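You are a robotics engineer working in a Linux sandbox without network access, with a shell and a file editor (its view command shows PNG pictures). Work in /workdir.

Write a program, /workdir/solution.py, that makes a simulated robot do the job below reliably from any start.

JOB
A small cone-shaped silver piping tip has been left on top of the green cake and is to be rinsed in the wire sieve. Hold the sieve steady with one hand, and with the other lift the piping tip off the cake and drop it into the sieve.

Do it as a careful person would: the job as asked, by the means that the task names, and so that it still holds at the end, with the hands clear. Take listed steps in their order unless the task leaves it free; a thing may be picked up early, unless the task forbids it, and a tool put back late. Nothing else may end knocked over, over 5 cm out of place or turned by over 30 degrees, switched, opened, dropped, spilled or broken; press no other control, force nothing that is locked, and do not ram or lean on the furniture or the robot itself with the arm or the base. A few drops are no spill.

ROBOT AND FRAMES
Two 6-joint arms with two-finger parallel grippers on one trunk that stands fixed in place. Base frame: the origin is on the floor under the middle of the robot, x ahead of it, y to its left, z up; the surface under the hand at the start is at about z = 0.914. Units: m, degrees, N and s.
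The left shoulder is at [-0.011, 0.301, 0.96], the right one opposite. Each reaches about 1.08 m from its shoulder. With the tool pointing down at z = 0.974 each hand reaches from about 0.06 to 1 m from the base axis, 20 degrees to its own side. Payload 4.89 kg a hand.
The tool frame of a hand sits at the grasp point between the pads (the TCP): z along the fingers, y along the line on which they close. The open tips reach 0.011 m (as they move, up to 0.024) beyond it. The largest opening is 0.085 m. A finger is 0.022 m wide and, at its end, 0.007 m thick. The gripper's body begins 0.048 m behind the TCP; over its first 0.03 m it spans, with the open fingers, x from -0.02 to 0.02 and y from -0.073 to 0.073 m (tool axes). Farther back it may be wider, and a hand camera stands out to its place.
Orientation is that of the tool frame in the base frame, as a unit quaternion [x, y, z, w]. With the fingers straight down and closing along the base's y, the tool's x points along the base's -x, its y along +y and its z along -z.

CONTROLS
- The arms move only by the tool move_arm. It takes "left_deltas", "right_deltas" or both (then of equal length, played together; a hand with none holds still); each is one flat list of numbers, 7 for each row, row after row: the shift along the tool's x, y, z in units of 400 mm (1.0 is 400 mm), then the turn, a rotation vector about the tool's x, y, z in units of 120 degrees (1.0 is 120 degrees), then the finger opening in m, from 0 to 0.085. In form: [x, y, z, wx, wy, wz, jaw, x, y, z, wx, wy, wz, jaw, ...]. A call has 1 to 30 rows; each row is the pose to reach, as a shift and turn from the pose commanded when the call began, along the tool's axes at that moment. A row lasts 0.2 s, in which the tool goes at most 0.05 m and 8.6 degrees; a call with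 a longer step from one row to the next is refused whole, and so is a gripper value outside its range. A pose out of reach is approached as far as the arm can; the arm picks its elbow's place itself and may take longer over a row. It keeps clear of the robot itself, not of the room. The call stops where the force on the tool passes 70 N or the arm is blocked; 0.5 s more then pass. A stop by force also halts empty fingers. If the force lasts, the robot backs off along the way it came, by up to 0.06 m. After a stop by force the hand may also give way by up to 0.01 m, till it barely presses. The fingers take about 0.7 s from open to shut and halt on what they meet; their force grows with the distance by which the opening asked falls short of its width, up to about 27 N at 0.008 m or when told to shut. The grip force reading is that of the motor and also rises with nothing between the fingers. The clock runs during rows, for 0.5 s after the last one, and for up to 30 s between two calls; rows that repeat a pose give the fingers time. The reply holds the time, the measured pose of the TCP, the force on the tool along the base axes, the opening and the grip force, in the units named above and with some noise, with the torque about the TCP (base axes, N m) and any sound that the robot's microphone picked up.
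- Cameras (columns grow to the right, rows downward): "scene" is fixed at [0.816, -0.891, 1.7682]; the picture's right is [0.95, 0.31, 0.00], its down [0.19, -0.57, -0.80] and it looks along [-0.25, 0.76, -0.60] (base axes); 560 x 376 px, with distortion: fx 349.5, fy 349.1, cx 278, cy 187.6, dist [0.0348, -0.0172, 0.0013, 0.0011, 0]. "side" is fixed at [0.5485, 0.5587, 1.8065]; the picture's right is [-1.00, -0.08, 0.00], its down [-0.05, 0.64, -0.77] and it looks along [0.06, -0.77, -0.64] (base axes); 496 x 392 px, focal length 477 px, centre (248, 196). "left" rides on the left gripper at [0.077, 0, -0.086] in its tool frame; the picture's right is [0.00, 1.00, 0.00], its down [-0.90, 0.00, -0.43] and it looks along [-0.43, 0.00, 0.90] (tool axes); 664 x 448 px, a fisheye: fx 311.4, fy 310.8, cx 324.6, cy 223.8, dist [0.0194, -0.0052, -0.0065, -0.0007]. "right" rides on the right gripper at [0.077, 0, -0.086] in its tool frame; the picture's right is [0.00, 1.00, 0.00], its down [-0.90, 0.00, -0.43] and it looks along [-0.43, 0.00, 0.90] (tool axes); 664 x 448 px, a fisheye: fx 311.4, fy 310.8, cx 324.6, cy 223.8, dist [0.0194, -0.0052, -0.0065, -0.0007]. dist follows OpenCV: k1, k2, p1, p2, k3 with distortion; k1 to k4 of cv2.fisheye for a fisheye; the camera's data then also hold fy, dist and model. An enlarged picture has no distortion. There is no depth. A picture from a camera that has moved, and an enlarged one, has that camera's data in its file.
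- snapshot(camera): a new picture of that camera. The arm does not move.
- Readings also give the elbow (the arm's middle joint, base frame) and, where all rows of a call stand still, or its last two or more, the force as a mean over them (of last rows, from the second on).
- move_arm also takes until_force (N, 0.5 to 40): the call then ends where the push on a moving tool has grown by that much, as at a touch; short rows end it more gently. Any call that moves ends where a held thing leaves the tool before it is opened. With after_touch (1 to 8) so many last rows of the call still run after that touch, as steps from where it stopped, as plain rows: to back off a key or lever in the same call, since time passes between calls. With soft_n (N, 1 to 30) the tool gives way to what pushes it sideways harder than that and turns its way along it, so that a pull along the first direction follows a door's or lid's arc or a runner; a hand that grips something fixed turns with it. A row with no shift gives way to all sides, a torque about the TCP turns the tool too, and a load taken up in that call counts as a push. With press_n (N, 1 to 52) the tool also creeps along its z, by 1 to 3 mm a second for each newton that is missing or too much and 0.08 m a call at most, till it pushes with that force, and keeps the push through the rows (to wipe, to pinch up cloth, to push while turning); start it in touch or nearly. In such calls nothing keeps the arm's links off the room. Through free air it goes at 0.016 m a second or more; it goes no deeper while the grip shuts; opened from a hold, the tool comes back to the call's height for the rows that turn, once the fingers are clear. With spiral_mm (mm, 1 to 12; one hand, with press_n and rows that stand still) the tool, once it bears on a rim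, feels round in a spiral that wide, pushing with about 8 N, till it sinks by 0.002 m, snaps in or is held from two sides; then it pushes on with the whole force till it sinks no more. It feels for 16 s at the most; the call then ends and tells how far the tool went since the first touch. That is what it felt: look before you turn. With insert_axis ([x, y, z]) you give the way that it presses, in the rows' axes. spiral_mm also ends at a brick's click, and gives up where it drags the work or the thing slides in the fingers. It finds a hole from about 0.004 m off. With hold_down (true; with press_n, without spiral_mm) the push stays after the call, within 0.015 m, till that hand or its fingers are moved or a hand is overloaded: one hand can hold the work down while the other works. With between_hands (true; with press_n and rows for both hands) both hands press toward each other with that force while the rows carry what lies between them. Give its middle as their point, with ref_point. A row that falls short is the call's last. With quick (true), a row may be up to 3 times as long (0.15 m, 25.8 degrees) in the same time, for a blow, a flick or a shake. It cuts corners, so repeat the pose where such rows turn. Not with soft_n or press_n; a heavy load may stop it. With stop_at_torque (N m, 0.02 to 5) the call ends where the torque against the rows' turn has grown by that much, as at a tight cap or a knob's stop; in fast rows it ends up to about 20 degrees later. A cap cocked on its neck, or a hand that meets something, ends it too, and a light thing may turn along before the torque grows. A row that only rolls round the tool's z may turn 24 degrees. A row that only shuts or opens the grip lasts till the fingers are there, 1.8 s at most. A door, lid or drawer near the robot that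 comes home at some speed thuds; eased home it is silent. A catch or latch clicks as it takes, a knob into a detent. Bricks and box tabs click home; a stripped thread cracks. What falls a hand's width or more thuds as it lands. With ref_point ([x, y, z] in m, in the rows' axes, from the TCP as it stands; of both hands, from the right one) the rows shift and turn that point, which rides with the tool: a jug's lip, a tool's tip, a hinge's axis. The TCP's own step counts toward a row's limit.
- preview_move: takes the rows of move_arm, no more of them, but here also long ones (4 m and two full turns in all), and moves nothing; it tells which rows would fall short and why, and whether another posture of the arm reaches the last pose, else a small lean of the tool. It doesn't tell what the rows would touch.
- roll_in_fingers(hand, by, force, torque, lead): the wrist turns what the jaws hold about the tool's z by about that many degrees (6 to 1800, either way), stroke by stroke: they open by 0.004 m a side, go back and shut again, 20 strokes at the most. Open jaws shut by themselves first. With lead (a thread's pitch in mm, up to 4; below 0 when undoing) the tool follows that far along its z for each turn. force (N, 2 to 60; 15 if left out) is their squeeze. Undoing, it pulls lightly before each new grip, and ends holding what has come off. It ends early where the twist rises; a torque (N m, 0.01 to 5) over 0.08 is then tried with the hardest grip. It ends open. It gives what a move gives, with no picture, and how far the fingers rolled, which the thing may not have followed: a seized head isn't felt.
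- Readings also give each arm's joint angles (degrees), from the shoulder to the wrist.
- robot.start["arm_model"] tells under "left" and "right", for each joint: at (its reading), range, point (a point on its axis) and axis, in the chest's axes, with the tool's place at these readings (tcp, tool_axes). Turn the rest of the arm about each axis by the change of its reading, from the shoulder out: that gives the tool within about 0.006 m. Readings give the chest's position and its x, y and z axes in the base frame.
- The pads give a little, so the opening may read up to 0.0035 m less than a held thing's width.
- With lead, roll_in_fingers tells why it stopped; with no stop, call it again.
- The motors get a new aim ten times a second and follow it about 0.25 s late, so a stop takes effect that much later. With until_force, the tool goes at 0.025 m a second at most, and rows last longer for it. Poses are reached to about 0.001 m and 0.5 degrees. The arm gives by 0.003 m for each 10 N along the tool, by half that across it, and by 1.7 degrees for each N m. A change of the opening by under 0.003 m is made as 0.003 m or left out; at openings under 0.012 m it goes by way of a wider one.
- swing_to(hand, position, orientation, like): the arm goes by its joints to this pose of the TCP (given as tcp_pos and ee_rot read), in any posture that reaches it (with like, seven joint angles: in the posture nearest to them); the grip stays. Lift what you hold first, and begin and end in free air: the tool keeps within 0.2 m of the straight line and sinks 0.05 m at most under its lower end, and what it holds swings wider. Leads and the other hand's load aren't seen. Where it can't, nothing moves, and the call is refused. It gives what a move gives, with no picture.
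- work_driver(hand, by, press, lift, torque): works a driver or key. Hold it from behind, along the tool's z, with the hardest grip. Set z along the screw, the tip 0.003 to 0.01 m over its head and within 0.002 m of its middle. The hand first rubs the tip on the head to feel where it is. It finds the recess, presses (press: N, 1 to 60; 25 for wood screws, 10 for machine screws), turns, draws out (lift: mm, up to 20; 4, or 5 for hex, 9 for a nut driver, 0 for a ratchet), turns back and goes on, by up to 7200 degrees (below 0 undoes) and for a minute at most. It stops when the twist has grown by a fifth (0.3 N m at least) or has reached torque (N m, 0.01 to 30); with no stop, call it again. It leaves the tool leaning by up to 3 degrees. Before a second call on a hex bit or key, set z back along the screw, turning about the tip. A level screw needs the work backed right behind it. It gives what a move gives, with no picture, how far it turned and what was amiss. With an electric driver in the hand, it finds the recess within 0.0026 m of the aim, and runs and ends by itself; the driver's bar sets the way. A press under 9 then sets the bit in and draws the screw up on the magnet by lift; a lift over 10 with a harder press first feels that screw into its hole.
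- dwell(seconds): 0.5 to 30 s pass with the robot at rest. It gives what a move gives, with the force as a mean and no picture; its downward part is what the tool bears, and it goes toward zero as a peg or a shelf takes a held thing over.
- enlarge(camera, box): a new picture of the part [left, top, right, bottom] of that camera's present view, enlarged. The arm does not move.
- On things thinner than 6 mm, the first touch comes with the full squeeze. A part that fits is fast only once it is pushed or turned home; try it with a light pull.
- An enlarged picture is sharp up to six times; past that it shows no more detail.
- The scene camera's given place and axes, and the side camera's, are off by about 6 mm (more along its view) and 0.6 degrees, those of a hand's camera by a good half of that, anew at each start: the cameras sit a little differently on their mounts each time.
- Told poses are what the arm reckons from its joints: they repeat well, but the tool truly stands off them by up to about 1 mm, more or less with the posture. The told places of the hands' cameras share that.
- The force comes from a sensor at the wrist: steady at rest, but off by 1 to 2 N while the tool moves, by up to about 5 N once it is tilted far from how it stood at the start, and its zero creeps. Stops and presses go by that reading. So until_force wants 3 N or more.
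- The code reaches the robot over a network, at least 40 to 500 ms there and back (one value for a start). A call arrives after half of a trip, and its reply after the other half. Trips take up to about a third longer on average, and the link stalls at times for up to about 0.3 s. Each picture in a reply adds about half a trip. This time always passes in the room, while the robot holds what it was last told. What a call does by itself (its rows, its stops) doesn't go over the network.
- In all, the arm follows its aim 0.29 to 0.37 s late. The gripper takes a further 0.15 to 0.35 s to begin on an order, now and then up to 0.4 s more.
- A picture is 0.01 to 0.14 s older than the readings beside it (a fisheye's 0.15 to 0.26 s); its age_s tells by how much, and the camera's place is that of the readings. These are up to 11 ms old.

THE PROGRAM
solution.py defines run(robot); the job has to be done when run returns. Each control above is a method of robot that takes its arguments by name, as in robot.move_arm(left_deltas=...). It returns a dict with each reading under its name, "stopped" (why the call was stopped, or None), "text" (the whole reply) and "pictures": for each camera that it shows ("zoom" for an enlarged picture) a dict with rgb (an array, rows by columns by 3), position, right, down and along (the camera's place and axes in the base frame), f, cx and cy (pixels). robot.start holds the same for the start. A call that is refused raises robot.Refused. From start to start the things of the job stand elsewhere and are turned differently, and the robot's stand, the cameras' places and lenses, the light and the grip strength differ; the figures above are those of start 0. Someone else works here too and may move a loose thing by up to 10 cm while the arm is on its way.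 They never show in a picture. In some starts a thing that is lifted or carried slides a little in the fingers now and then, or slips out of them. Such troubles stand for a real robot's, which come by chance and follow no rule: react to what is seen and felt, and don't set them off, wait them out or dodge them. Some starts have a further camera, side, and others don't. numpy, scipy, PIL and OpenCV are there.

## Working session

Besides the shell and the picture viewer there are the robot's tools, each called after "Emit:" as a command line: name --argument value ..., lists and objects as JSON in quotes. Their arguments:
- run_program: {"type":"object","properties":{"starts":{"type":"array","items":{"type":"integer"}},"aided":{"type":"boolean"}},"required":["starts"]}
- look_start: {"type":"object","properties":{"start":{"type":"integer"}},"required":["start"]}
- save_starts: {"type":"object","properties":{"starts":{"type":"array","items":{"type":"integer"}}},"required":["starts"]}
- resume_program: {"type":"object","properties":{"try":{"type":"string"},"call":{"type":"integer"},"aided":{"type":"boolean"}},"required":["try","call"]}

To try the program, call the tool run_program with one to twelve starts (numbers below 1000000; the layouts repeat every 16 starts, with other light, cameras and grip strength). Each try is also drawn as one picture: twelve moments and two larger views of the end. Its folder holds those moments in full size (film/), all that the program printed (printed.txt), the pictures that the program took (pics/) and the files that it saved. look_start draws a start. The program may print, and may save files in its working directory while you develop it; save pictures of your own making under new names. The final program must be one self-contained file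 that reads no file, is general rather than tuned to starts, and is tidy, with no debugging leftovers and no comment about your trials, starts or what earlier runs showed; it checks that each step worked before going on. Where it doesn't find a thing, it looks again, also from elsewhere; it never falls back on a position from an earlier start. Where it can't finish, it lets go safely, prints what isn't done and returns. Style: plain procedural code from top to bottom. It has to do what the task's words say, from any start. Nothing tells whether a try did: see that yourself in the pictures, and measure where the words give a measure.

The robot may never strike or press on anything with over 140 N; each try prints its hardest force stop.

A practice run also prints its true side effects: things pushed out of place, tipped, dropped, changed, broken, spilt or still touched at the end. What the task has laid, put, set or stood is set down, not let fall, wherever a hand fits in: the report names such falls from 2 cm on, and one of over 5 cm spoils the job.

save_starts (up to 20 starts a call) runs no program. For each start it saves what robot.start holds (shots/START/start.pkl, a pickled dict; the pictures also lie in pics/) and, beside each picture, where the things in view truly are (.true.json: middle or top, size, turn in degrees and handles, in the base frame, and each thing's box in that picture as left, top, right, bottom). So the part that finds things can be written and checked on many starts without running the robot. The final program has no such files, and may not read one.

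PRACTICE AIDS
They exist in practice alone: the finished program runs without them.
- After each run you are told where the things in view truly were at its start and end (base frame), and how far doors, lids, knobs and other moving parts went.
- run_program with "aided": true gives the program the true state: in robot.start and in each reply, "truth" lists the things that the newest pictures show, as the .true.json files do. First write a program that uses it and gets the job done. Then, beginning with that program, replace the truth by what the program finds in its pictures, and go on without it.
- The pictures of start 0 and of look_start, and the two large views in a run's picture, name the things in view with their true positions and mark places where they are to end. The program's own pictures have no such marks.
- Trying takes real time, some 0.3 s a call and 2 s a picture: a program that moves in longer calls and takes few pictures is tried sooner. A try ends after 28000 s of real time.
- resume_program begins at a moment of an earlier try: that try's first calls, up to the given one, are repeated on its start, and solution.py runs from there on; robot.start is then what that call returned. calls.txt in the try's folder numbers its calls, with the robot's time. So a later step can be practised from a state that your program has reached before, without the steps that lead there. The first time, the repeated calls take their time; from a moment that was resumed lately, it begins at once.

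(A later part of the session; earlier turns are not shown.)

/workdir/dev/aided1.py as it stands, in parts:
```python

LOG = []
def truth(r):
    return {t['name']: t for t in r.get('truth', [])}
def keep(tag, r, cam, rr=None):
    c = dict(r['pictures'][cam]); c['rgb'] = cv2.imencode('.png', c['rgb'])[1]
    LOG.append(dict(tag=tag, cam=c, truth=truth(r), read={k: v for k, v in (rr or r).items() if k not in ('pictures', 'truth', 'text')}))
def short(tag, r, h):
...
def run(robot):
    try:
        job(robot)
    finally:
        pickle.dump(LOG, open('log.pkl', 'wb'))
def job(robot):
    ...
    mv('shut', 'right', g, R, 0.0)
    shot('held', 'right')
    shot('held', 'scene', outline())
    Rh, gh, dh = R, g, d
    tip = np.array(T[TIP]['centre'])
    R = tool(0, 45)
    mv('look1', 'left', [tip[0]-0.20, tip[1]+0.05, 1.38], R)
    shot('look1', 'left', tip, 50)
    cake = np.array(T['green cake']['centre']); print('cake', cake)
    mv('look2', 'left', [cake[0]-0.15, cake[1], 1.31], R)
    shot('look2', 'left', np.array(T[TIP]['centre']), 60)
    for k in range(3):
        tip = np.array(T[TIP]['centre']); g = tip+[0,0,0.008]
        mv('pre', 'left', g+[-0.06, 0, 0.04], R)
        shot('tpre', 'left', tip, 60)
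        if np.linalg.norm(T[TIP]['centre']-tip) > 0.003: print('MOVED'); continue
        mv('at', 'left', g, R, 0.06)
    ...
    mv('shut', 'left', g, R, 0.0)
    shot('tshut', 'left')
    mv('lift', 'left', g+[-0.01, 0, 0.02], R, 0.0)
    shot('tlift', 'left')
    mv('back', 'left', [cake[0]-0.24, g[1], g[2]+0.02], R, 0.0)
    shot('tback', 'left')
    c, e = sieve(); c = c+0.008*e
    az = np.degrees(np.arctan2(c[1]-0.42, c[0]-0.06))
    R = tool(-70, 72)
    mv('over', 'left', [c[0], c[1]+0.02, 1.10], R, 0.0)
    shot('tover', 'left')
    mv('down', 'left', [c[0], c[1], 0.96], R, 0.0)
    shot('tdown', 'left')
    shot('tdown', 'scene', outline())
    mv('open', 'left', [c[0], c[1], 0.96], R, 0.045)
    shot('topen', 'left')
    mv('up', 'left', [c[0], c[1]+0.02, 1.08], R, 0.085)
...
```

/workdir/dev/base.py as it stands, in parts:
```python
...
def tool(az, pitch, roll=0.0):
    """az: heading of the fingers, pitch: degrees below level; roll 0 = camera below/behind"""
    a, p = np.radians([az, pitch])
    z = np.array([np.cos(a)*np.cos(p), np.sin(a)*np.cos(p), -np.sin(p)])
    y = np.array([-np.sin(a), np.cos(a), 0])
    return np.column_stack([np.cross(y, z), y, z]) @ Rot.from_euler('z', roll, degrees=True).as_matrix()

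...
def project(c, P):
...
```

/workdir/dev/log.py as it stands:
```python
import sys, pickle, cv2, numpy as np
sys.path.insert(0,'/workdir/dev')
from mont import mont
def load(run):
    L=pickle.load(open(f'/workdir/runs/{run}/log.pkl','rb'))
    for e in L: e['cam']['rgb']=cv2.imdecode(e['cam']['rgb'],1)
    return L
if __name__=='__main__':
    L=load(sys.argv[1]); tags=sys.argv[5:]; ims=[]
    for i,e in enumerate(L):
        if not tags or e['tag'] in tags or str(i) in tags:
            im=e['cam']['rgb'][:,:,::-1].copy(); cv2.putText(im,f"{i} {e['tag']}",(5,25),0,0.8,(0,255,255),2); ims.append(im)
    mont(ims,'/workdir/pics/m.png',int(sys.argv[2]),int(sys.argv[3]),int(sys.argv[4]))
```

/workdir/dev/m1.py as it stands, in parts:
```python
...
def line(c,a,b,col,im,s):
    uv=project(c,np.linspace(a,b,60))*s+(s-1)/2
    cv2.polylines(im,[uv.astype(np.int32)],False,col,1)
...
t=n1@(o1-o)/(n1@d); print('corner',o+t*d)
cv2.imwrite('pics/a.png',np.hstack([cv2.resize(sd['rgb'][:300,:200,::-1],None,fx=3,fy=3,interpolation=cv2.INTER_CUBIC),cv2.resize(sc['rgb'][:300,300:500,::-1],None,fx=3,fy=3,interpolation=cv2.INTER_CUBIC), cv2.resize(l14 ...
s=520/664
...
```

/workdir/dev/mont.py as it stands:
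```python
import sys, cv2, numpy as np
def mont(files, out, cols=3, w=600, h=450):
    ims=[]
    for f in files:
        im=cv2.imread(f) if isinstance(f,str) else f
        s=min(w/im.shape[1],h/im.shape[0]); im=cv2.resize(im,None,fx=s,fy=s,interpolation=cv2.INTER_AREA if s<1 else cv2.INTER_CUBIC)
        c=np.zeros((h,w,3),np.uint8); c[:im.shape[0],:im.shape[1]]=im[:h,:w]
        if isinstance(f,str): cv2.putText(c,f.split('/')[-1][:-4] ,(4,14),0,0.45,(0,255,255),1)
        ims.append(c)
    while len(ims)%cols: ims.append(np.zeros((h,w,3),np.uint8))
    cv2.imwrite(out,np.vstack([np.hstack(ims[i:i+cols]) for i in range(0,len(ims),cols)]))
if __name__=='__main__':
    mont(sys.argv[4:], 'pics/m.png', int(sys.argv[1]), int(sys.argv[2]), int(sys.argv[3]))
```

View /workdir/pics/m.png

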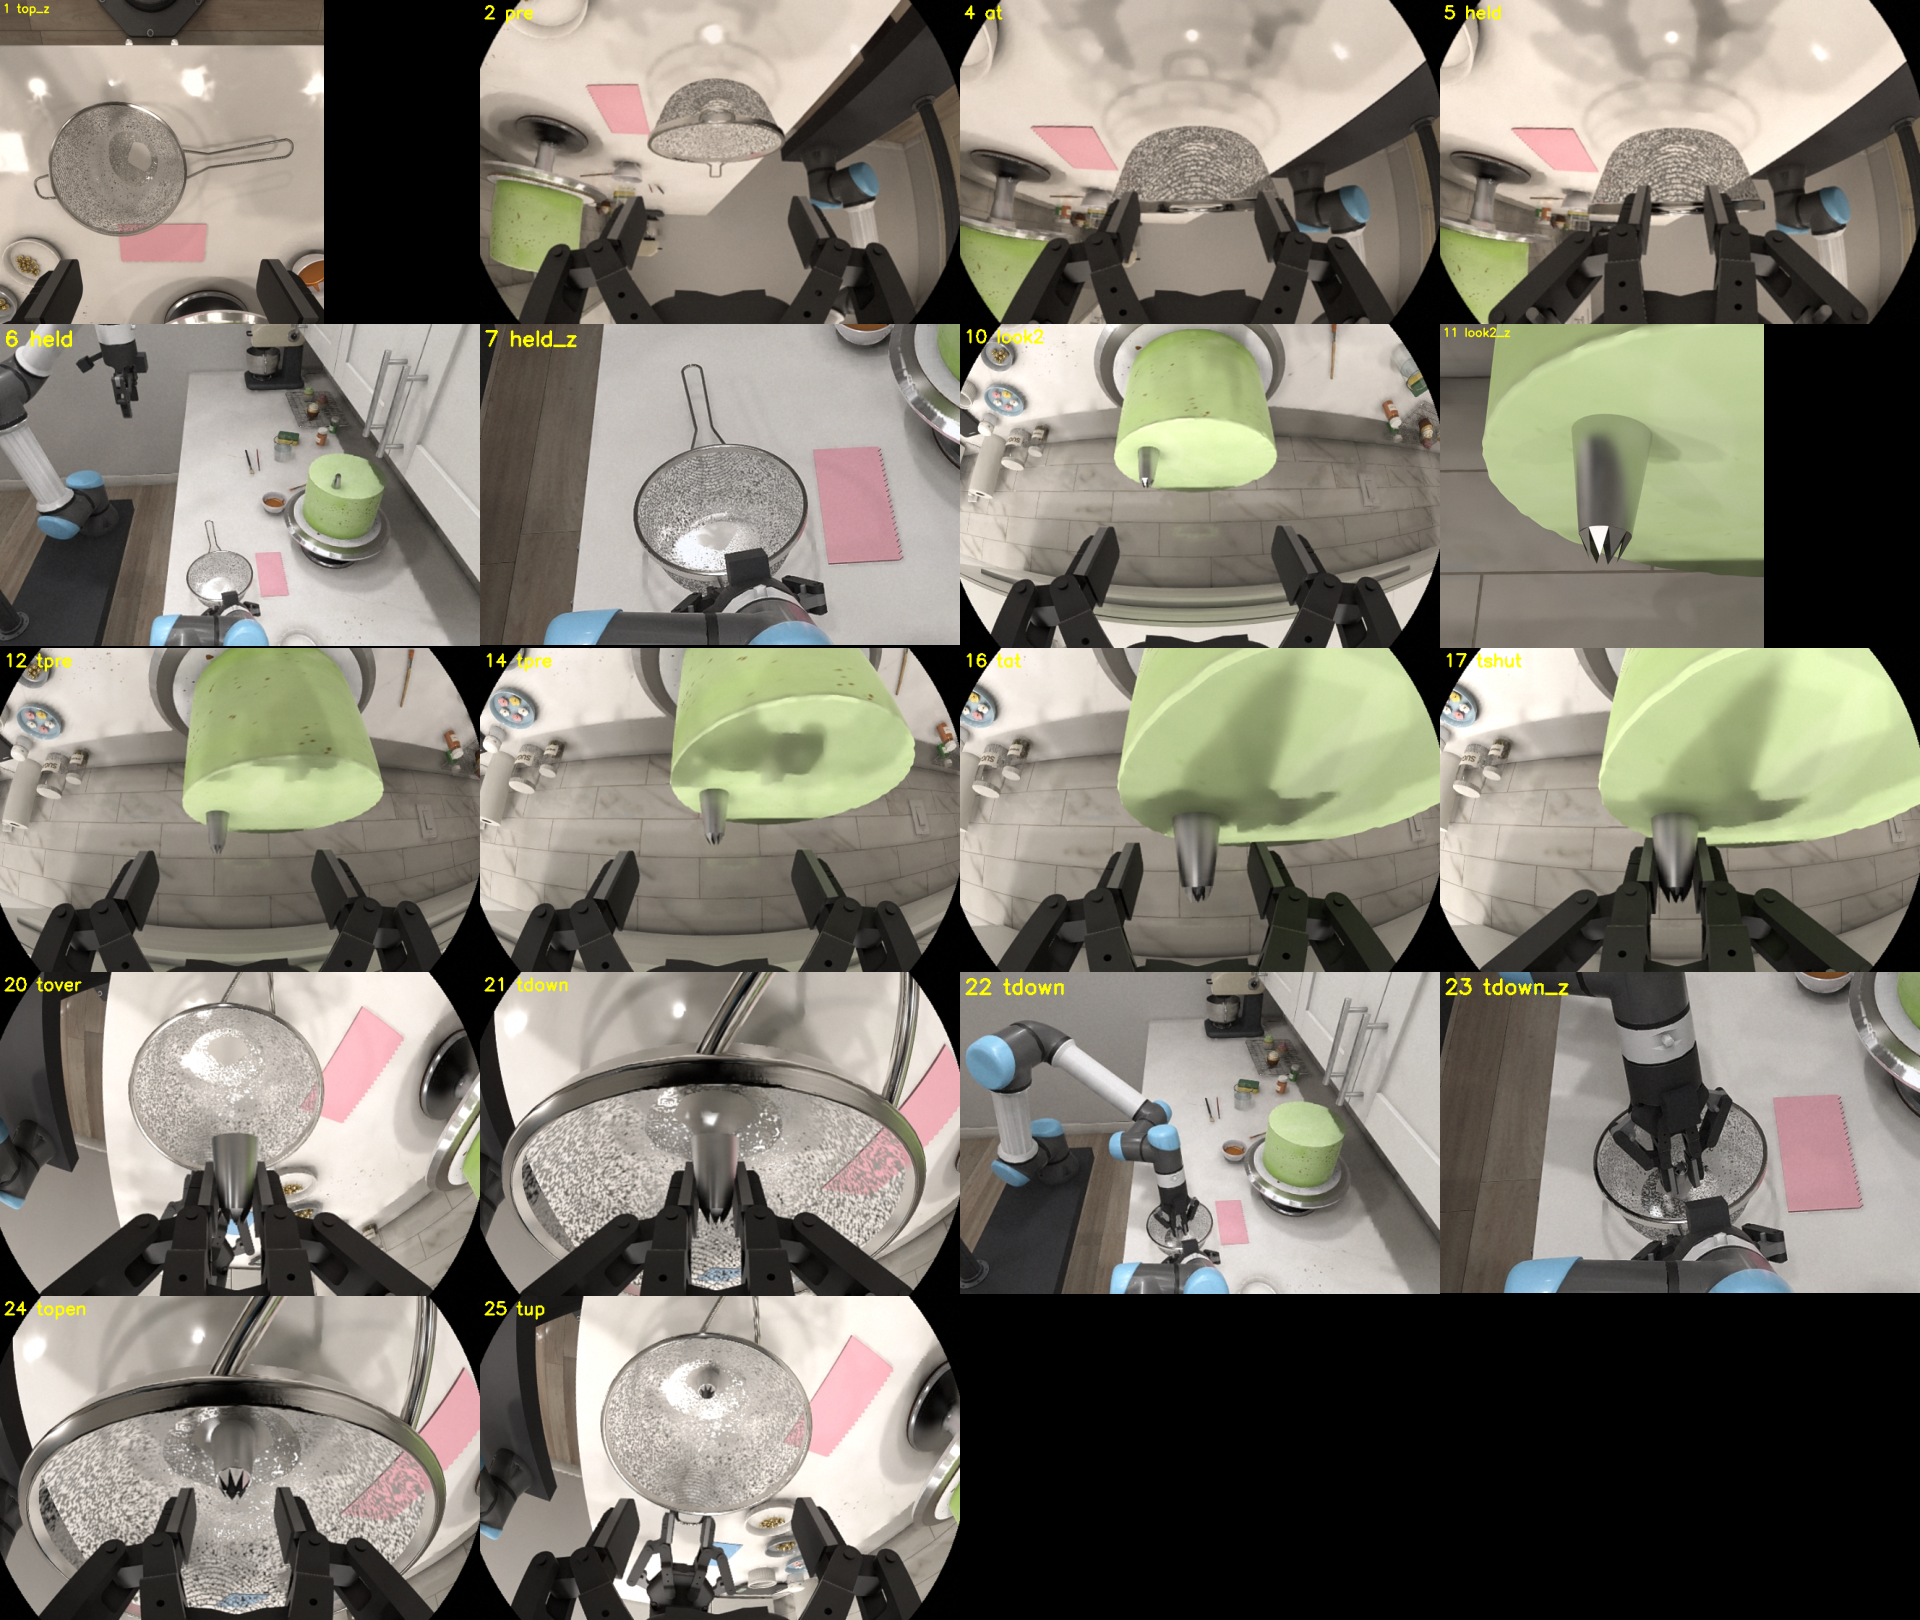

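```bash
cd /workdir; python3 - <<'EOF'
s=open('dev/aided1.py').read()
s=s.replace("LOG = []","LOG = []\nimport builtins\nOUT = []\ndef print(*a):\n    OUT.append(' '.join(str(x) for x in a))\n")
s=s.replace("        pickle.dump(LOG, open('log.pkl', 'wb'))","        pickle.dump(LOG, open('log.pkl', 'wb')); open('out.txt','w').write('\\n'.join(OUT)+'\\n')")
s=s.replace("cake = np.array(T['green cake']['centre']); print('cake', cake)","cake = np.array(T['green cake']['centre']) if 'green cake' in T else tip+[0.04,0,0]; print('cake', cake, 'green cake' in T)")
s=s.replace("R = tool(-70, 72)","R = tool(-60, 78)")
open('dev/aided1.py','w').write(s)
EOF
cat dev/base.py dev/aided1.py > solution.py
```

```text
(no output)
```

Emit:
run_program --starts '[0,1,2,4,5,6,7,8,9,10,11,15]' --aided true

```text
start 0: the program ran to its end; ended at 42 s after 43 calls; force stops 0; side effects: none; picture: runs/004_start0/film.png
truly, at the start (base frame, m): sieve middle [0.476, -0.314, 0.96], turned -95.0 degrees; large star piping tip middle [0.819, 0.083, 1.218], turned 45.0 degrees
truly, at the end (base frame, m): sieve middle [0.477, -0.314, 0.96], turned -95.0 degrees; large star piping tip middle [0.471, -0.241, 0.941], turned -24.0 degrees; small gold pearl middle [0.716, -0.243, 0.922], turned -90.0 degrees; white pearl dish middle [0.715, -0.24, 0.924], turned -90.0 degrees; blue icing smoother middle [0.685, -0.459, 0.915], turned -87.0 degrees; small gold pearl middle [0.726, -0.24, 0.922], turned -90.0 degrees; pink icing comb middle [0.68, 0.0, 0.915], turned -90.0 degrees; large gold pearl middle [0.802, -0.351, 0.925], turned -90.0 degrees; large gold pearl middle [0.811, -0.327, 0.925], turned -90.0 degrees; large gold pearl middle [0.813, -0.343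, 0.925], turned -90.0 degrees; grey pearl dish middle [0.815, -0.345, 0.924], turned -90.0 degrees; large gold pearl middle [0.825, -0.323, 0.925], turned -90.0 degrees; large gold pearl middle [0.827, -0.337, 0.925], turned -90.0 degrees; large gold pearl middle [0.821, -0.355, 0.925], turned -90.0 degrees; large gold pearl middle [0.835, -0.349, 0.925], turned -90.0 degrees; ramekin middle [0.875, -0.56, 0.937], turned -90.0 degrees
truly, parts that move: turntable platter turns from 0 (shut) to 360 (open) degrees: 0 at the start, -0.1 to 0 on the way, -0.1 at the end

start 1: the program ran to its end; ended at 48 s after 43 calls; force stops 0; side effects: none; picture: runs/004_start1/film.png
truly, at the start (base frame, m): sieve middle [0.464, -0.146, 0.96], turned -81.0 degrees; large star piping tip middle [0.859, 0.109, 1.218], turned -2.0 degrees
truly, at the end (base frame, m): sieve middle [0.464, -0.146, 0.96], turned -81.0 degrees; large star piping tip middle [0.445, -0.073, 0.941], turned -65.0 degrees; blue icing smoother middle [0.685, -0.409, 0.915], turned -87.0 degrees; small gold pearl middle [0.705, -0.214, 0.922], turned -90.0 degrees; small gold pearl middle [0.712, -0.209, 0.922], turned -90.0 degrees; small gold pearl middle [0.718, -0.219, 0.922], turned -90.0 degrees; small gold pearl middle [0.708, -0.202, 0.922], turned -90.0 degrees; pink icing comb middle [0.68, 0.05, 0.915], turned -90.0 degrees; small gold pearl middle [0.721, -0.211, 0.922], turned -90.0 degrees; small gold pearl middle [0.727, -0.22, 0.922], turned -90.0 degrees; small gold pearl middle [0.716, -0.193, 0.922], turned -90.0 degrees; small gold pearl middle [0.725, -0.203, 0.922], turned -90.0 degrees; small gold pearl middle [0.729, -0.21, 0.922], turned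 -90.0 degrees; white pearl dish middle [0.715, -0.19, 0.924], turned -90.0 degrees; small gold pearl middle [0.734, -0.217, 0.922], turned -90.0 degrees; small gold pearl middle [0.737, -0.209, 0.922], turned -90.0 degrees
truly, parts that move: turntable platter turns from 0 (shut) to 360 (open) degrees: 0 at the start, 0 to 0 on the way, 0 at the end

start 2: the program ran to its end; ended at 41 s after 46 calls; force stops 0; side effects: none; picture: runs/004_start2/film.png
truly, at the start (base frame, m): sieve middle [0.502, -0.286, 0.96], turned -80.0 degrees; large star piping tip middle [0.832, 0.174, 1.218], turned 126.0 degrees
truly, at the end (base frame, m): sieve middle [0.502, -0.285, 0.96], turned -80.0 degrees; large star piping tip middle [0.494, -0.242, 0.927], turned 9.0 degrees; blue icing smoother middle [0.685, -0.409, 0.915], turned -87.0 degrees; small gold pearl middle [0.705, -0.214, 0.922], turned -90.0 degrees; small gold pearl middle [0.708, -0.202, 0.922], turned -90.0 degrees; small gold pearl middle [0.716, -0.193, 0.922], turned -90.0 degrees; white pearl dish middle [0.715, -0.19, 0.924], turned -90.0 degrees; small gold pearl middle [0.726, -0.19, 0.922], turned -90.0 degrees; small gold pearl middle [0.731, -0.197, 0.922], turned -90.0 degrees; small gold pearl middle [0.737, -0.191, 0.922], turned -90.0 degrees; large gold pearl middle [0.802, -0.301, 0.925], turned -90.0 degrees; pink icing comb middle [0.68, 0.05, 0.915], turned -90.0 degrees; large gold pearl middle [0.812, -0.277, 0.925], turned -90.0 degrees; large gold pearl middle [0.813, -0.293, 0.925], turned -90.0 degrees; grey pearl dish middle [0.815, -0.295, 0.924], turned -90.0 degrees; ramekin middle [0.875, -0.51, 0.937], turned -90.0 degrees
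truly, parts that move: turntable platter turns from 0 (shut) to 360 (open) degrees: -0 at the start, -0.1 to -0 on the way, -0.1 at the end

start 4: the program ran to its end; ended at 40 s after 43 calls; force stops 0; side effects: none; picture: runs/004_start4/film.png
truly, at the start (base frame, m): sieve middle [0.426, -0.234, 0.96], turned 107.0 degrees; large star piping tip middle [0.765, 0.161, 1.218], turned -115.0 degrees
truly, at the end (base frame, m): sieve middle [0.426, -0.234, 0.96], turned 107.0 degrees; large star piping tip middle [0.431, -0.272, 0.938], turned -162.0 degrees; blue icing smoother middle [0.635, -0.409, 0.915], turned -87.0 degrees; small gold pearl middle [0.656, -0.214, 0.922], turned -90.0 degrees; small gold pearl middle [0.66, -0.221, 0.922], turned -90.0 degrees; small gold pearl middle [0.658, -0.202, 0.922], turned -90.0 degrees; small gold pearl middle [0.662, -0.209, 0.922], turned -90.0 degrees; small gold pearl middle [0.668, -0.219, 0.922], turned -90.0 degrees; small gold pearl middle [0.666, -0.201, 0.922], turned -90.0 degrees; small gold pearl middle [0.671, -0.211, 0.922], turned -90.0 degrees; small gold pearl middle [0.666, -0.193, 0.922], turned -90.0 degrees; white pearl dish middle [0.665, -0.19, 0.924], turned -90.0 degrees; small gold pearl middle [0.677, -0.22, 0.922], turned -90.0 degrees; small gold pearl middle [0.675, -0.203, 0.922], turned -90.0 degrees; small gold pearl middle [0.679, -0.21, 0.922], turned -90.0 degrees; small gold pearl middle [0.676, -0.19, 0.922], turned -90.0 degrees
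truly, parts that move: turntable platter turns from 0 (shut) to 360 (open) degrees: 0 at the start, 0 to 0 on the way, -0 at the end

start 5: the program ran to its end; ended at 58 s after 43 calls; force stops 0; side effects: none; picture: runs/004_start5/film.png
truly, at the start (base frame, m): sieve middle [0.469, -0.136, 0.96], turned 89.0 degrees; large star piping tip middle [0.815, 0.08, 1.218], turned 19.0 degrees
truly, at the end (base frame, m): sieve middle [0.469, -0.136, 0.96], turned 89.0 degrees; large star piping tip middle [0.456, -0.175, 0.938], turned -32.0 degrees; small gold pearl middle [0.658, -0.252, 0.922], turned -90.0 degrees; small gold pearl middle [0.655, -0.264, 0.922], turned -90.0 degrees; white pearl dish middle [0.665, -0.24, 0.924], turned -90.0 degrees; blue icing smoother middle [0.635, -0.459, 0.915], turned -87.0 degrees; small gold pearl middle [0.676, -0.24, 0.922], turned -90.0 degrees; small gold pearl middle [0.668, -0.269, 0.922], turned -90.0 degrees; small gold pearl middle [0.679, -0.26, 0.922], turned -90.0 degrees; small gold pearl middle [0.677, -0.27, 0.922], turned -90.0 degrees; pink icing comb middle [0.63, 0.0, 0.915], turned -90.0 degrees; large gold pearl middle [0.752, -0.351, 0.925], turned -90.0 degrees; large gold pearl middle [0.763, -0.343, 0.925], turned -90.0 degrees; large gold pearl middle [0.761, -0.327, 0.925], turned -90.0 degrees; grey pearl dish middle [0.765, -0.345, 0.924], turned -90.0 degrees; large gold pearl middle [0.771, -0.355, 0.925], turned -90.0 degrees
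truly, parts that move: turntable platter turns from 0 (shut) to 360 (open) degrees: 0 at the start, 0 to 0 on the way, -0 at the end

start 6: the program ran to its end; ended at 50 s after 43 calls; force stops 0; side effects: none; picture: runs/004_start6/film.png
truly, at the start (base frame, m): sieve middle [0.533, -0.063, 0.96], turned 87.0 degrees; large star piping tip middle [0.832, 0.178, 1.218], turned 93.0 degrees
truly, at the end (base frame, m): sieve middle [0.533, -0.063, 0.96], turned 87.0 degrees; large star piping tip middle [0.521, -0.102, 0.938], turned 33.0 degrees; small gold pearl middle [0.708, -0.202, 0.922], turned -90.0 degrees; white pearl dish middle [0.715, -0.19, 0.924], turned -90.0 degrees; small gold pearl middle [0.705, -0.214, 0.922], turned -90.0 degrees; small gold pearl middle [0.712, -0.209, 0.922], turned -90.0 degrees; small gold pearl middle [0.726, -0.19, 0.922], turned -90.0 degrees; pink icing comb middle [0.68, 0.05, 0.915], turned -90.0 degrees; small gold pearl middle [0.71, -0.222, 0.922], turned -90.0 degrees; small gold pearl middle [0.721, -0.211, 0.922], turned -90.0 degrees; blue icing smoother middle [0.685, -0.409, 0.915], turned -87.0 degrees; small gold pearl middle [0.718, -0.219, 0.922], turned -90.0 degrees; small gold pearl middle [0.729, -0.21, 0.922], turned -90.0 degrees; small gold pearl middle [0.727, -0.22, 0.922], turned -90.0 degrees; small gold pearl middle [0.738, -0.201, 0.922], turned -90.0 degrees; small gold pearl middle [0.734, -0.217, 0.922], turned -90.0 degrees
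truly, parts that move: turntable platter turns from 0 (shut) to 360 (open) degrees: 0 at the start, -0.1 to 0 on the way, -0.1 at the end

start 7: the program ran to its end; ended at 44 s after 43 calls; force stops 0; side effects: none; picture: runs/004_start7/film.png
truly, at the start (base frame, m): sieve middle [0.516, -0.037, 0.96], turned 86.0 degrees; large star piping tip middle [0.823, 0.151, 1.218], turned -95.0 degrees
truly, at the end (base frame, m): sieve middle [0.518, -0.037, 0.96], turned 86.0 degrees; large star piping tip middle [0.536, -0.088, 0.926], turned 25.0 degrees; small gold pearl middle [0.705, -0.164, 0.922], turned -90.0 degrees; white pearl dish middle [0.715, -0.14, 0.924], turned -90.0 degrees; blue icing smoother middle [0.685, -0.359, 0.915], turned -87.0 degrees; small gold pearl middle [0.727, -0.17, 0.922], turned -90.0 degrees; pink icing comb middle [0.68, 0.1, 0.915], turned -90.0 degrees; large gold pearl middle [0.802, -0.251, 0.925], turned -90.0 degrees; large gold pearl middle [0.812, -0.227, 0.925], turned -90.0 degrees; large gold pearl middle [0.813, -0.243, 0.925], turned -90.0 degrees; grey pearl dish middle [0.815, -0.245, 0.924], turned -90.0 degrees; large gold pearl middle [0.821, -0.255, 0.925], turned -90.0 degrees; large gold pearl middle [0.825, -0.223, 0.925], turned -90.0 degrees; large gold pearl middle [0.827, -0.237, 0.925], turned -90.0 degrees; large gold pearl middle [0.835, -0.249, 0.925], turned -90.0 degrees
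truly, parts that move: turntable platter turns from 0 (shut) to 360 (open) degrees: 0 at the start, 0 to 0.1 on the way, 0.1 at the end

start 8: the program ran to its end; ended at 40 s after 43 calls; force stops 0; side effects: none; picture: runs/004_start8/film.png
truly, at the start (base frame, m): sieve middle [0.464, -0.024, 0.96], turned -93.0 degrees; large star piping tip middle [0.829, 0.173, 1.218], turned 131.0 degrees
truly, at the end (base frame, m): sieve middle [0.464, -0.024, 0.96], turned -93.0 degrees; large star piping tip middle [0.479, 0.024, 0.927], turned 46.0 degrees; pink icing comb middle [0.63, 0.0, 0.915], turned -90.0 degrees; small gold pearl middle [0.655, -0.264, 0.922], turned -90.0 degrees; small gold pearl middle [0.658, -0.252, 0.922], turned -90.0 degrees; small gold pearl middle [0.662, -0.259, 0.922], turned -90.0 degrees; small gold pearl middle [0.66, -0.272, 0.922], turned -90.0 degrees; small gold pearl middle [0.666, -0.243, 0.922], turned -90.0 degrees; white pearl dish middle [0.665, -0.24, 0.924], turned -90.0 degrees; small gold pearl middle [0.666, -0.252, 0.922], turned -90.0 degrees; small gold pearl middle [0.668, -0.269, 0.922], turned -90.0 degrees; small gold pearl middle [0.671, -0.261, 0.922], turned -90.0 degrees; small gold pearl middle [0.675, -0.253, 0.922], turned -90.0 degrees; small gold pearl middle [0.676, -0.24, 0.922], turned -90.0 degrees; small gold pearl middle [0.677, -0.27, 0.922], turned -90.0 degrees; small gold pearl middle [0.679, -0.26, 0.922], turned -90.0 degrees
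truly, parts that move: turntable platter turns from 0 (shut) to 360 (open) degrees: 0 at the start, 0 to 0 on the way, -0 at the end; wooden paint brush bristles turns from 0 (shut) to 55 (open) degrees: 0.3 at the start, 0.3 to 0.3 on the way, 0.3 at the end

start 9: the program ran to its end; ended at 55 s after 43 calls; force stops 0; side effects: none; picture: runs/004_start9/film.png
truly, at the start (base frame, m): sieve middle [0.536, -0.137, 0.96], turned 93.0 degrees; large star piping tip middle [0.887, 0.206, 1.218], turned 47.0 degrees
truly, at the end (base frame, m): sieve middle [0.536, -0.137, 0.96], turned 93.0 degrees; large star piping tip middle [0.528, -0.177, 0.938], turned -1.0 degrees; blue icing smoother middle [0.735, -0.409, 0.915], turned -87.0 degrees; small gold pearl middle [0.758, -0.202, 0.922], turned -90.0 degrees; small gold pearl middle [0.766, -0.193, 0.922], turned -90.0 degrees; white pearl dish middle [0.765, -0.19, 0.924], turned -90.0 degrees; small gold pearl middle [0.776, -0.19, 0.922], turned -90.0 degrees; pink icing comb middle [0.73, 0.05, 0.915], turned -90.0 degrees; large gold pearl middle [0.852, -0.301, 0.925], turned -90.0 degrees; large gold pearl middle [0.862, -0.277, 0.925], turned -90.0 degrees; large gold pearl middle [0.863, -0.293, 0.925], turned -90.0 degrees; grey pearl dish middle [0.865, -0.295, 0.924], turned -90.0 degrees; large gold pearl middle [0.875, -0.273, 0.925], turned -90.0 degrees; large gold pearl middle [0.871, -0.305, 0.925], turned -90.0 degrees; large gold pearl middle [0.877, -0.287, 0.925], turned -90.0 degrees; large gold pearl middle [0.885, -0.299, 0.925], turned -90.0 degrees
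truly, parts that move: turntable platter turns from 0 (shut) to 360 (open) degrees: 0 at the start, -0.1 to 0 on the way, -0.1 at the end

start 10: the program ran to its end; ended at 47 s after 43 calls; force stops 0; side effects: none; picture: runs/004_start10/film.png
truly, at the start (base frame, m): sieve middle [0.515, -0.17, 0.96], turned 87.0 degrees; large star piping tip middle [0.818, 0.213, 1.218], turned 114.0 degrees
truly, at the end (base frame, m): sieve middle [0.515, -0.17, 0.96], turned 87.0 degrees; large star piping tip middle [0.51, -0.205, 0.939], turned 5.0 degrees; small gold pearl middle [0.705, -0.164, 0.922], turned -90.0 degrees; small gold pearl middle [0.71, -0.172, 0.922], turned -90.0 degrees; small gold pearl middle [0.708, -0.152, 0.922], turned -90.0 degrees; small gold pearl middle [0.712, -0.159, 0.922], turned -90.0 degrees; small gold pearl middle [0.718, -0.169, 0.922], turned -90.0 degrees; small gold pearl middle [0.716, -0.152, 0.922], turned -90.0 degrees; small gold pearl middle [0.721, -0.161, 0.922], turned -90.0 degrees; small gold pearl middle [0.716, -0.143, 0.922], turned -90.0 degrees; white pearl dish middle [0.715, -0.14, 0.924], turned -90.0 degrees; small gold pearl middle [0.727, -0.17, 0.922], turned -90.0 degrees; small gold pearl middle [0.725, -0.153, 0.922], turned -90.0 degrees; small gold pearl middle [0.729, -0.16, 0.922], turned -90.0 degrees; small gold pearl middle [0.726, -0.14, 0.922], turned -90.0 degrees; small gold pearl middle [0.734, -0.167, 0.922], turned -90.0 degrees
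truly, parts that move: turntable platter turns from 0 (shut) to 360 (open) degrees: 0 at the start, 0 to 0 on the way, 0 at the end

start 11: the program ran to its end; ended at 41 s after 46 calls; force stops 0; side effects: none; picture: runs/004_start11/film.png
truly, at the start (base frame, m): sieve middle [0.574, -0.106, 0.96], turned -91.0 degrees; large star piping tip middle [0.91, 0.147, 1.218], turned -47.0 degrees
truly, at the end (base frame, m): sieve middle [0.574, -0.106, 0.96], turned -91.0 degrees; large star piping tip middle [0.568, -0.065, 0.928], turned 168.0 degrees; blue icing smoother middle [0.735, -0.359, 0.915], turned -87.0 degrees; pink icing comb middle [0.73, 0.1, 0.915], turned -90.0 degrees; small gold pearl middle [0.758, -0.152, 0.922], turned -90.0 degrees; white pearl dish middle [0.765, -0.14, 0.924], turned -90.0 degrees; large gold pearl middle [0.852, -0.251, 0.925], turned -90.0 degrees; large gold pearl middle [0.863, -0.242, 0.925], turned -90.0 degrees; large gold pearl middle [0.862, -0.227, 0.925], turned -90.0 degrees; grey pearl dish middle [0.865, -0.245, 0.924], turned -90.0 degrees; large gold pearl middle [0.872, -0.255, 0.925], turned -90.0 degrees; large gold pearl middle [0.877, -0.237, 0.925], turned -90.0 degrees; large gold pearl middle [0.875, -0.222, 0.925], turned -90.0 degrees; large gold pearl middle [0.885, -0.249, 0.925], turned -90.0 degrees; ramekin middle [0.925, -0.46, 0.937], turned -90.0 degrees; turntable platter middle [0.931, 0.195, 1.037], turned to 0.0 degrees (shut 0.0, open 360.0)
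truly, parts that move: turntable platter turns from 0 (shut) to 360 (open) degrees: 0 at the start, 0 to 0 on the way, 0 at the end

start 15: the program ran to its end; ended at 55 s after 43 calls; force stops 0; side effects: none; picture: runs/004_start15/film.png
truly, at the start (base frame, m): sieve middle [0.456, 0.065, 0.96], turned -87.0 degrees; large star piping tip middle [0.865, 0.17, 1.218], turned -111.0 degrees
truly, at the end (base frame, m): sieve middle [0.456, 0.065, 0.96], turned -87.0 degrees; large star piping tip middle [0.444, 0.136, 0.941], turned -173.0 degrees; pink icing comb middle [0.68, 0.05, 0.915], turned -90.0 degrees; white pearl dish middle [0.715, -0.19, 0.924], turned -90.0 degrees; small paint bowl middle [0.728, 0.329, 0.937], turned -90.0 degrees; blue icing smoother middle [0.685, -0.409, 0.915], turned -87.0 degrees; grey pearl dish middle [0.815, -0.295, 0.924], turned -90.0 degrees; turntable platter middle [0.881, 0.145, 1.037], turned to -0.0 degrees (shut 0.0, open 360.0); cake board middle [0.882, 0.151, 1.045], turned -90.0 degrees; green cake middle [0.885, 0.153, 1.122], turned -90.0 degrees
truly, parts that move: turntable platter turns from 0 (shut) to 360 (open) degrees: 0 at the start, 0 to 0 on the way, -0 at the end; third wall cupboard cupboard door turns from 0 (shut) to 94 (open) degrees: 0 at the start, 0 to 0 on the way, 0 at the end; wooden paint brush bristles turns from 0 (shut) to 55 (open) degrees: 0.3 at the start, 0.3 to 0.3 on the way, 0.3 at the end
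```

```bash
cd /workdir; cat > dev/sum1.py <<'EOF'
import sys,glob,pickle,numpy as np
for d in sorted(glob.glob(f'runs/{sys.argv[1]}_start*'),key=lambda s:int(s.split('start')[1])):
    L=pickle.load(open(d+'/log.pkl','rb')); s=d.split('start')[1]+': '
    last=None
    for e in L:
        t=e['truth'].get('large star piping tip')
        if e['tag'].endswith('_z') or not t: continue
        if e['tag'] in('look1','look2','tpre','tat'):
            if last!=t['centre']: s+=f"{e['tag']}{t['centre'][:2]} "
            last=t['centre']
        if e['tag']=='held' and 'hw' not in s: s+=f"hw{e['read']['right_grip_width']} "
        if e['tag'] in('tshut','tlift','tback','tover','topen'):
            s+=f"{e['tag'][1:]} w{e['read']['left_grip_width']*1000:.1f} d{np.linalg.norm(np.array(t['centre'])-e['read']['left_tcp_pos'])*1000:.0f} t{t['tilt']}|"
    print(s)
EOF
python3 dev/sum1.py 004; grep -h -v "\[\]$" runs/004_*/out.txt | grep -v "^  \|^cake" | sort | uniq -c | cut -c1-250 | head -20;  grep -h "^shut" runs/004_*/out.txt | cut -c1-90 | head -12
```

```text
0: hw0.0261 look1[0.819, 0.083] shut w21.2 d7 t0|lift w21.2 d8 t1|back w20.0 d9 t2|over w19.7 d10 t36|open w45.2 d26 t7|
1: hw0.026 look1[0.859, 0.109] shut w20.9 d8 t0|lift w20.9 d7 t1|back w20.0 d9 t2|over w19.6 d9 t33|open w44.9 d28 t6|
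2: hw0.026 look1[0.832, 0.174] tpre[0.901, 0.196] shut w21.2 d8 t0|lift w21.2 d8 t1|back w21.2 d8 t0|over w21.2 d8 t33|open w45.6 d37 t99|
4: hw0.0333 look1[0.765, 0.161] shut w20.8 d8 t0|lift w20.8 d8 t0|back w19.5 d10 t2|over w19.5 d10 t34|open w44.7 d30 t4|
5: hw0.0332 look1[0.815, 0.08] shut w21.3 d8 t0|lift w21.3 d7 t0|back w21.3 d7 t0|over w20.5 d9 t34|open w44.8 d31 t2|
6: hw0.0331 look1[0.832, 0.178] shut w20.7 d8 t0|lift w20.7 d8 t0|back w20.7 d9 t0|over w20.7 d9 t33|open w45.2 d30 t3|
7: hw0.0332 look1[0.823, 0.151] shut w20.9 d8 t0|lift w20.9 d8 t0|back w20.9 d8 t0|over w20.9 d8 t33|open w44.9 d38 t93|
8: hw0.026 look1[0.829, 0.173] shut w20.8 d7 t0|lift w20.8 d8 t1|back w20.8 d8 t0|over w20.8 d8 t33|open w45.2 d36 t98|
9: hw0.0333 look1[0.887, 0.206] shut w20.7 d8 t0|lift w20.7 d8 t0|back w20.0 d9 t2|over w20.0 d10 t33|open w44.8 d30 t3|
10: hw0.0332 look1[0.818, 0.213] shut w20.5 d9 t0|lift w20.5 d9 t0|back w20.5 d9 t0|over w20.5 d8 t33|open w45.0 d31 t10|
11: hw0.026 look1[0.91, 0.147] tpre[0.967, 0.196] shut w20.8 d8 t0|lift w20.8 d8 t0|back w20.8 d8 t0|over w20.8 d7 t33|open w45.1 d37 t98|
15: hw0.0259 look1[0.865, 0.17] shut w20.6 d9 t0|lift w20.6 d9 t0|back w20.6 d8 t0|over w20.6 d8 t33|open w45.5 d25 t6|
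      2 MOVED
      1 down 32.4 stopped in row 6 (left hand): the held thing left the tool; the commanded pose is now the measured one [0.443, -0.2897, 0.9599] w 0.0 27.9 F [-0.12, -1.05, 0.2] [51.5, 39.6, 0.0, 66.9, 118.2, 88.0, -8.5] ['stopped in row 6 (left han
shut 11.2 None [0.4653, -0.4368, 0.9821] w 0.0261 27.2 F [1.44, 0.71, -0.7] [-43.5, -3.0, 
shut 23.1 None [0.8189, 0.0833, 1.2261] w 0.0212 26.6 F [-1.21, 0.27, 0.84] [18.6, 28.1, 0
shut 12.7 None [0.484, -0.2672, 0.9818] w 0.026 27.6 F [-1.14, -0.36, -1.8] [-19.4, -0.4, 
shut 27.1 None [0.8589, 0.1089, 1.2258] w 0.0209 27.9 F [1.65, 1.42, 0.07] [15.3, 31.8, 0.
shut 12.2 None [0.506, -0.3471, 1.0128] w 0.0332 25.8 F [0.46, -0.24, 2.06] [-30.0, -2.9, 
shut 26.3 None [0.8181, 0.213, 1.2267] w 0.0205 25.6 F [-0.11, 0.79, 1.32] [7.1, 20.1, 0.0
shut 10.8 None [0.5719, -0.2284, 0.9821] w 0.026 23.8 F [-0.09, 0.53, 1.91] [-12.9, 8.2, 0
shut 23.8 None [0.9673, 0.1964, 1.2266] w 0.0208 23.7 F [0.24, 0.66, 2.08] [6.9, 44.9, 0.0
shut 13.3 None [0.4628, -0.0576, 0.9818] w 0.0259 43.7 F [0.7, -0.94, -0.31] [7.7, 3.2, 0.
shut 30.3 None [0.8652, 0.1702, 1.2269] w 0.0206 43.5 F [-0.97, -0.31, 1.03] [10.0, 28.8, 
shut 10.4 None [0.5237, -0.4078, 0.9826] w 0.026 24.7 F [-0.57, 2.09, 1.75] [-32.5, 8.7, 0
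shut 23.0 None [0.9013, 0.1958, 1.2261] w 0.0212 24.8 F [-0.83, -0.65, 0.41] [7.6, 32.9, 0
```

```bash
cd /workdir; cat > dev/m2.py <<'EOF'
import sys; sys.path.insert(0,'dev')
from base import *
from log import load
ims=[]
for run in ['004_start0','004_start6']:
    L=load(run); e=[x for x in L if x['tag']=='top_z'][0]; t=e['truth']['sieve']; c=e['cam']
    a=np.radians(t['yaw']); E=np.array([np.cos(a),np.sin(a),0]); N=np.array([-E[1],E[0],0])
    o=np.array(t['centre'])-0.0655*E; o[2]=0.994
    s,w=np.meshgrid(np.arange(-0.13,0.26,0.00025),np.arange(-0.1,0.1,0.00025))
    P=o+s[...,None]*(E-[0,0,0.11])+w[...,None]*N
    uv=project(c,P.reshape(-1,3)).reshape(*s.shape,2).astype(np.float32)
    im=cv2.remap(c['rgb'],uv[...,0],uv[...,1],cv2.INTER_CUBIC)[:,:,::-1].copy()
    for k in range(-12,26,2):
        x=int((k/100+0.13)/0.00025); cv2.line(im,(x,395),(x,405),(0,0,255),1); cv2.putText(im,str(k),(x-8,425),0,0.5,(0,0,255),1)
    for k in range(-8,9,2):
        y=int((k/100+0.1)/0.00025); cv2.line(im,(515,y),(525,y),(0,0,255),1)
    ims.append(im[30:770])
cv2.imwrite('pics/a.png',np.vstack(ims))
EOF
python3 dev/m2.py
```

```text
(no output)
```

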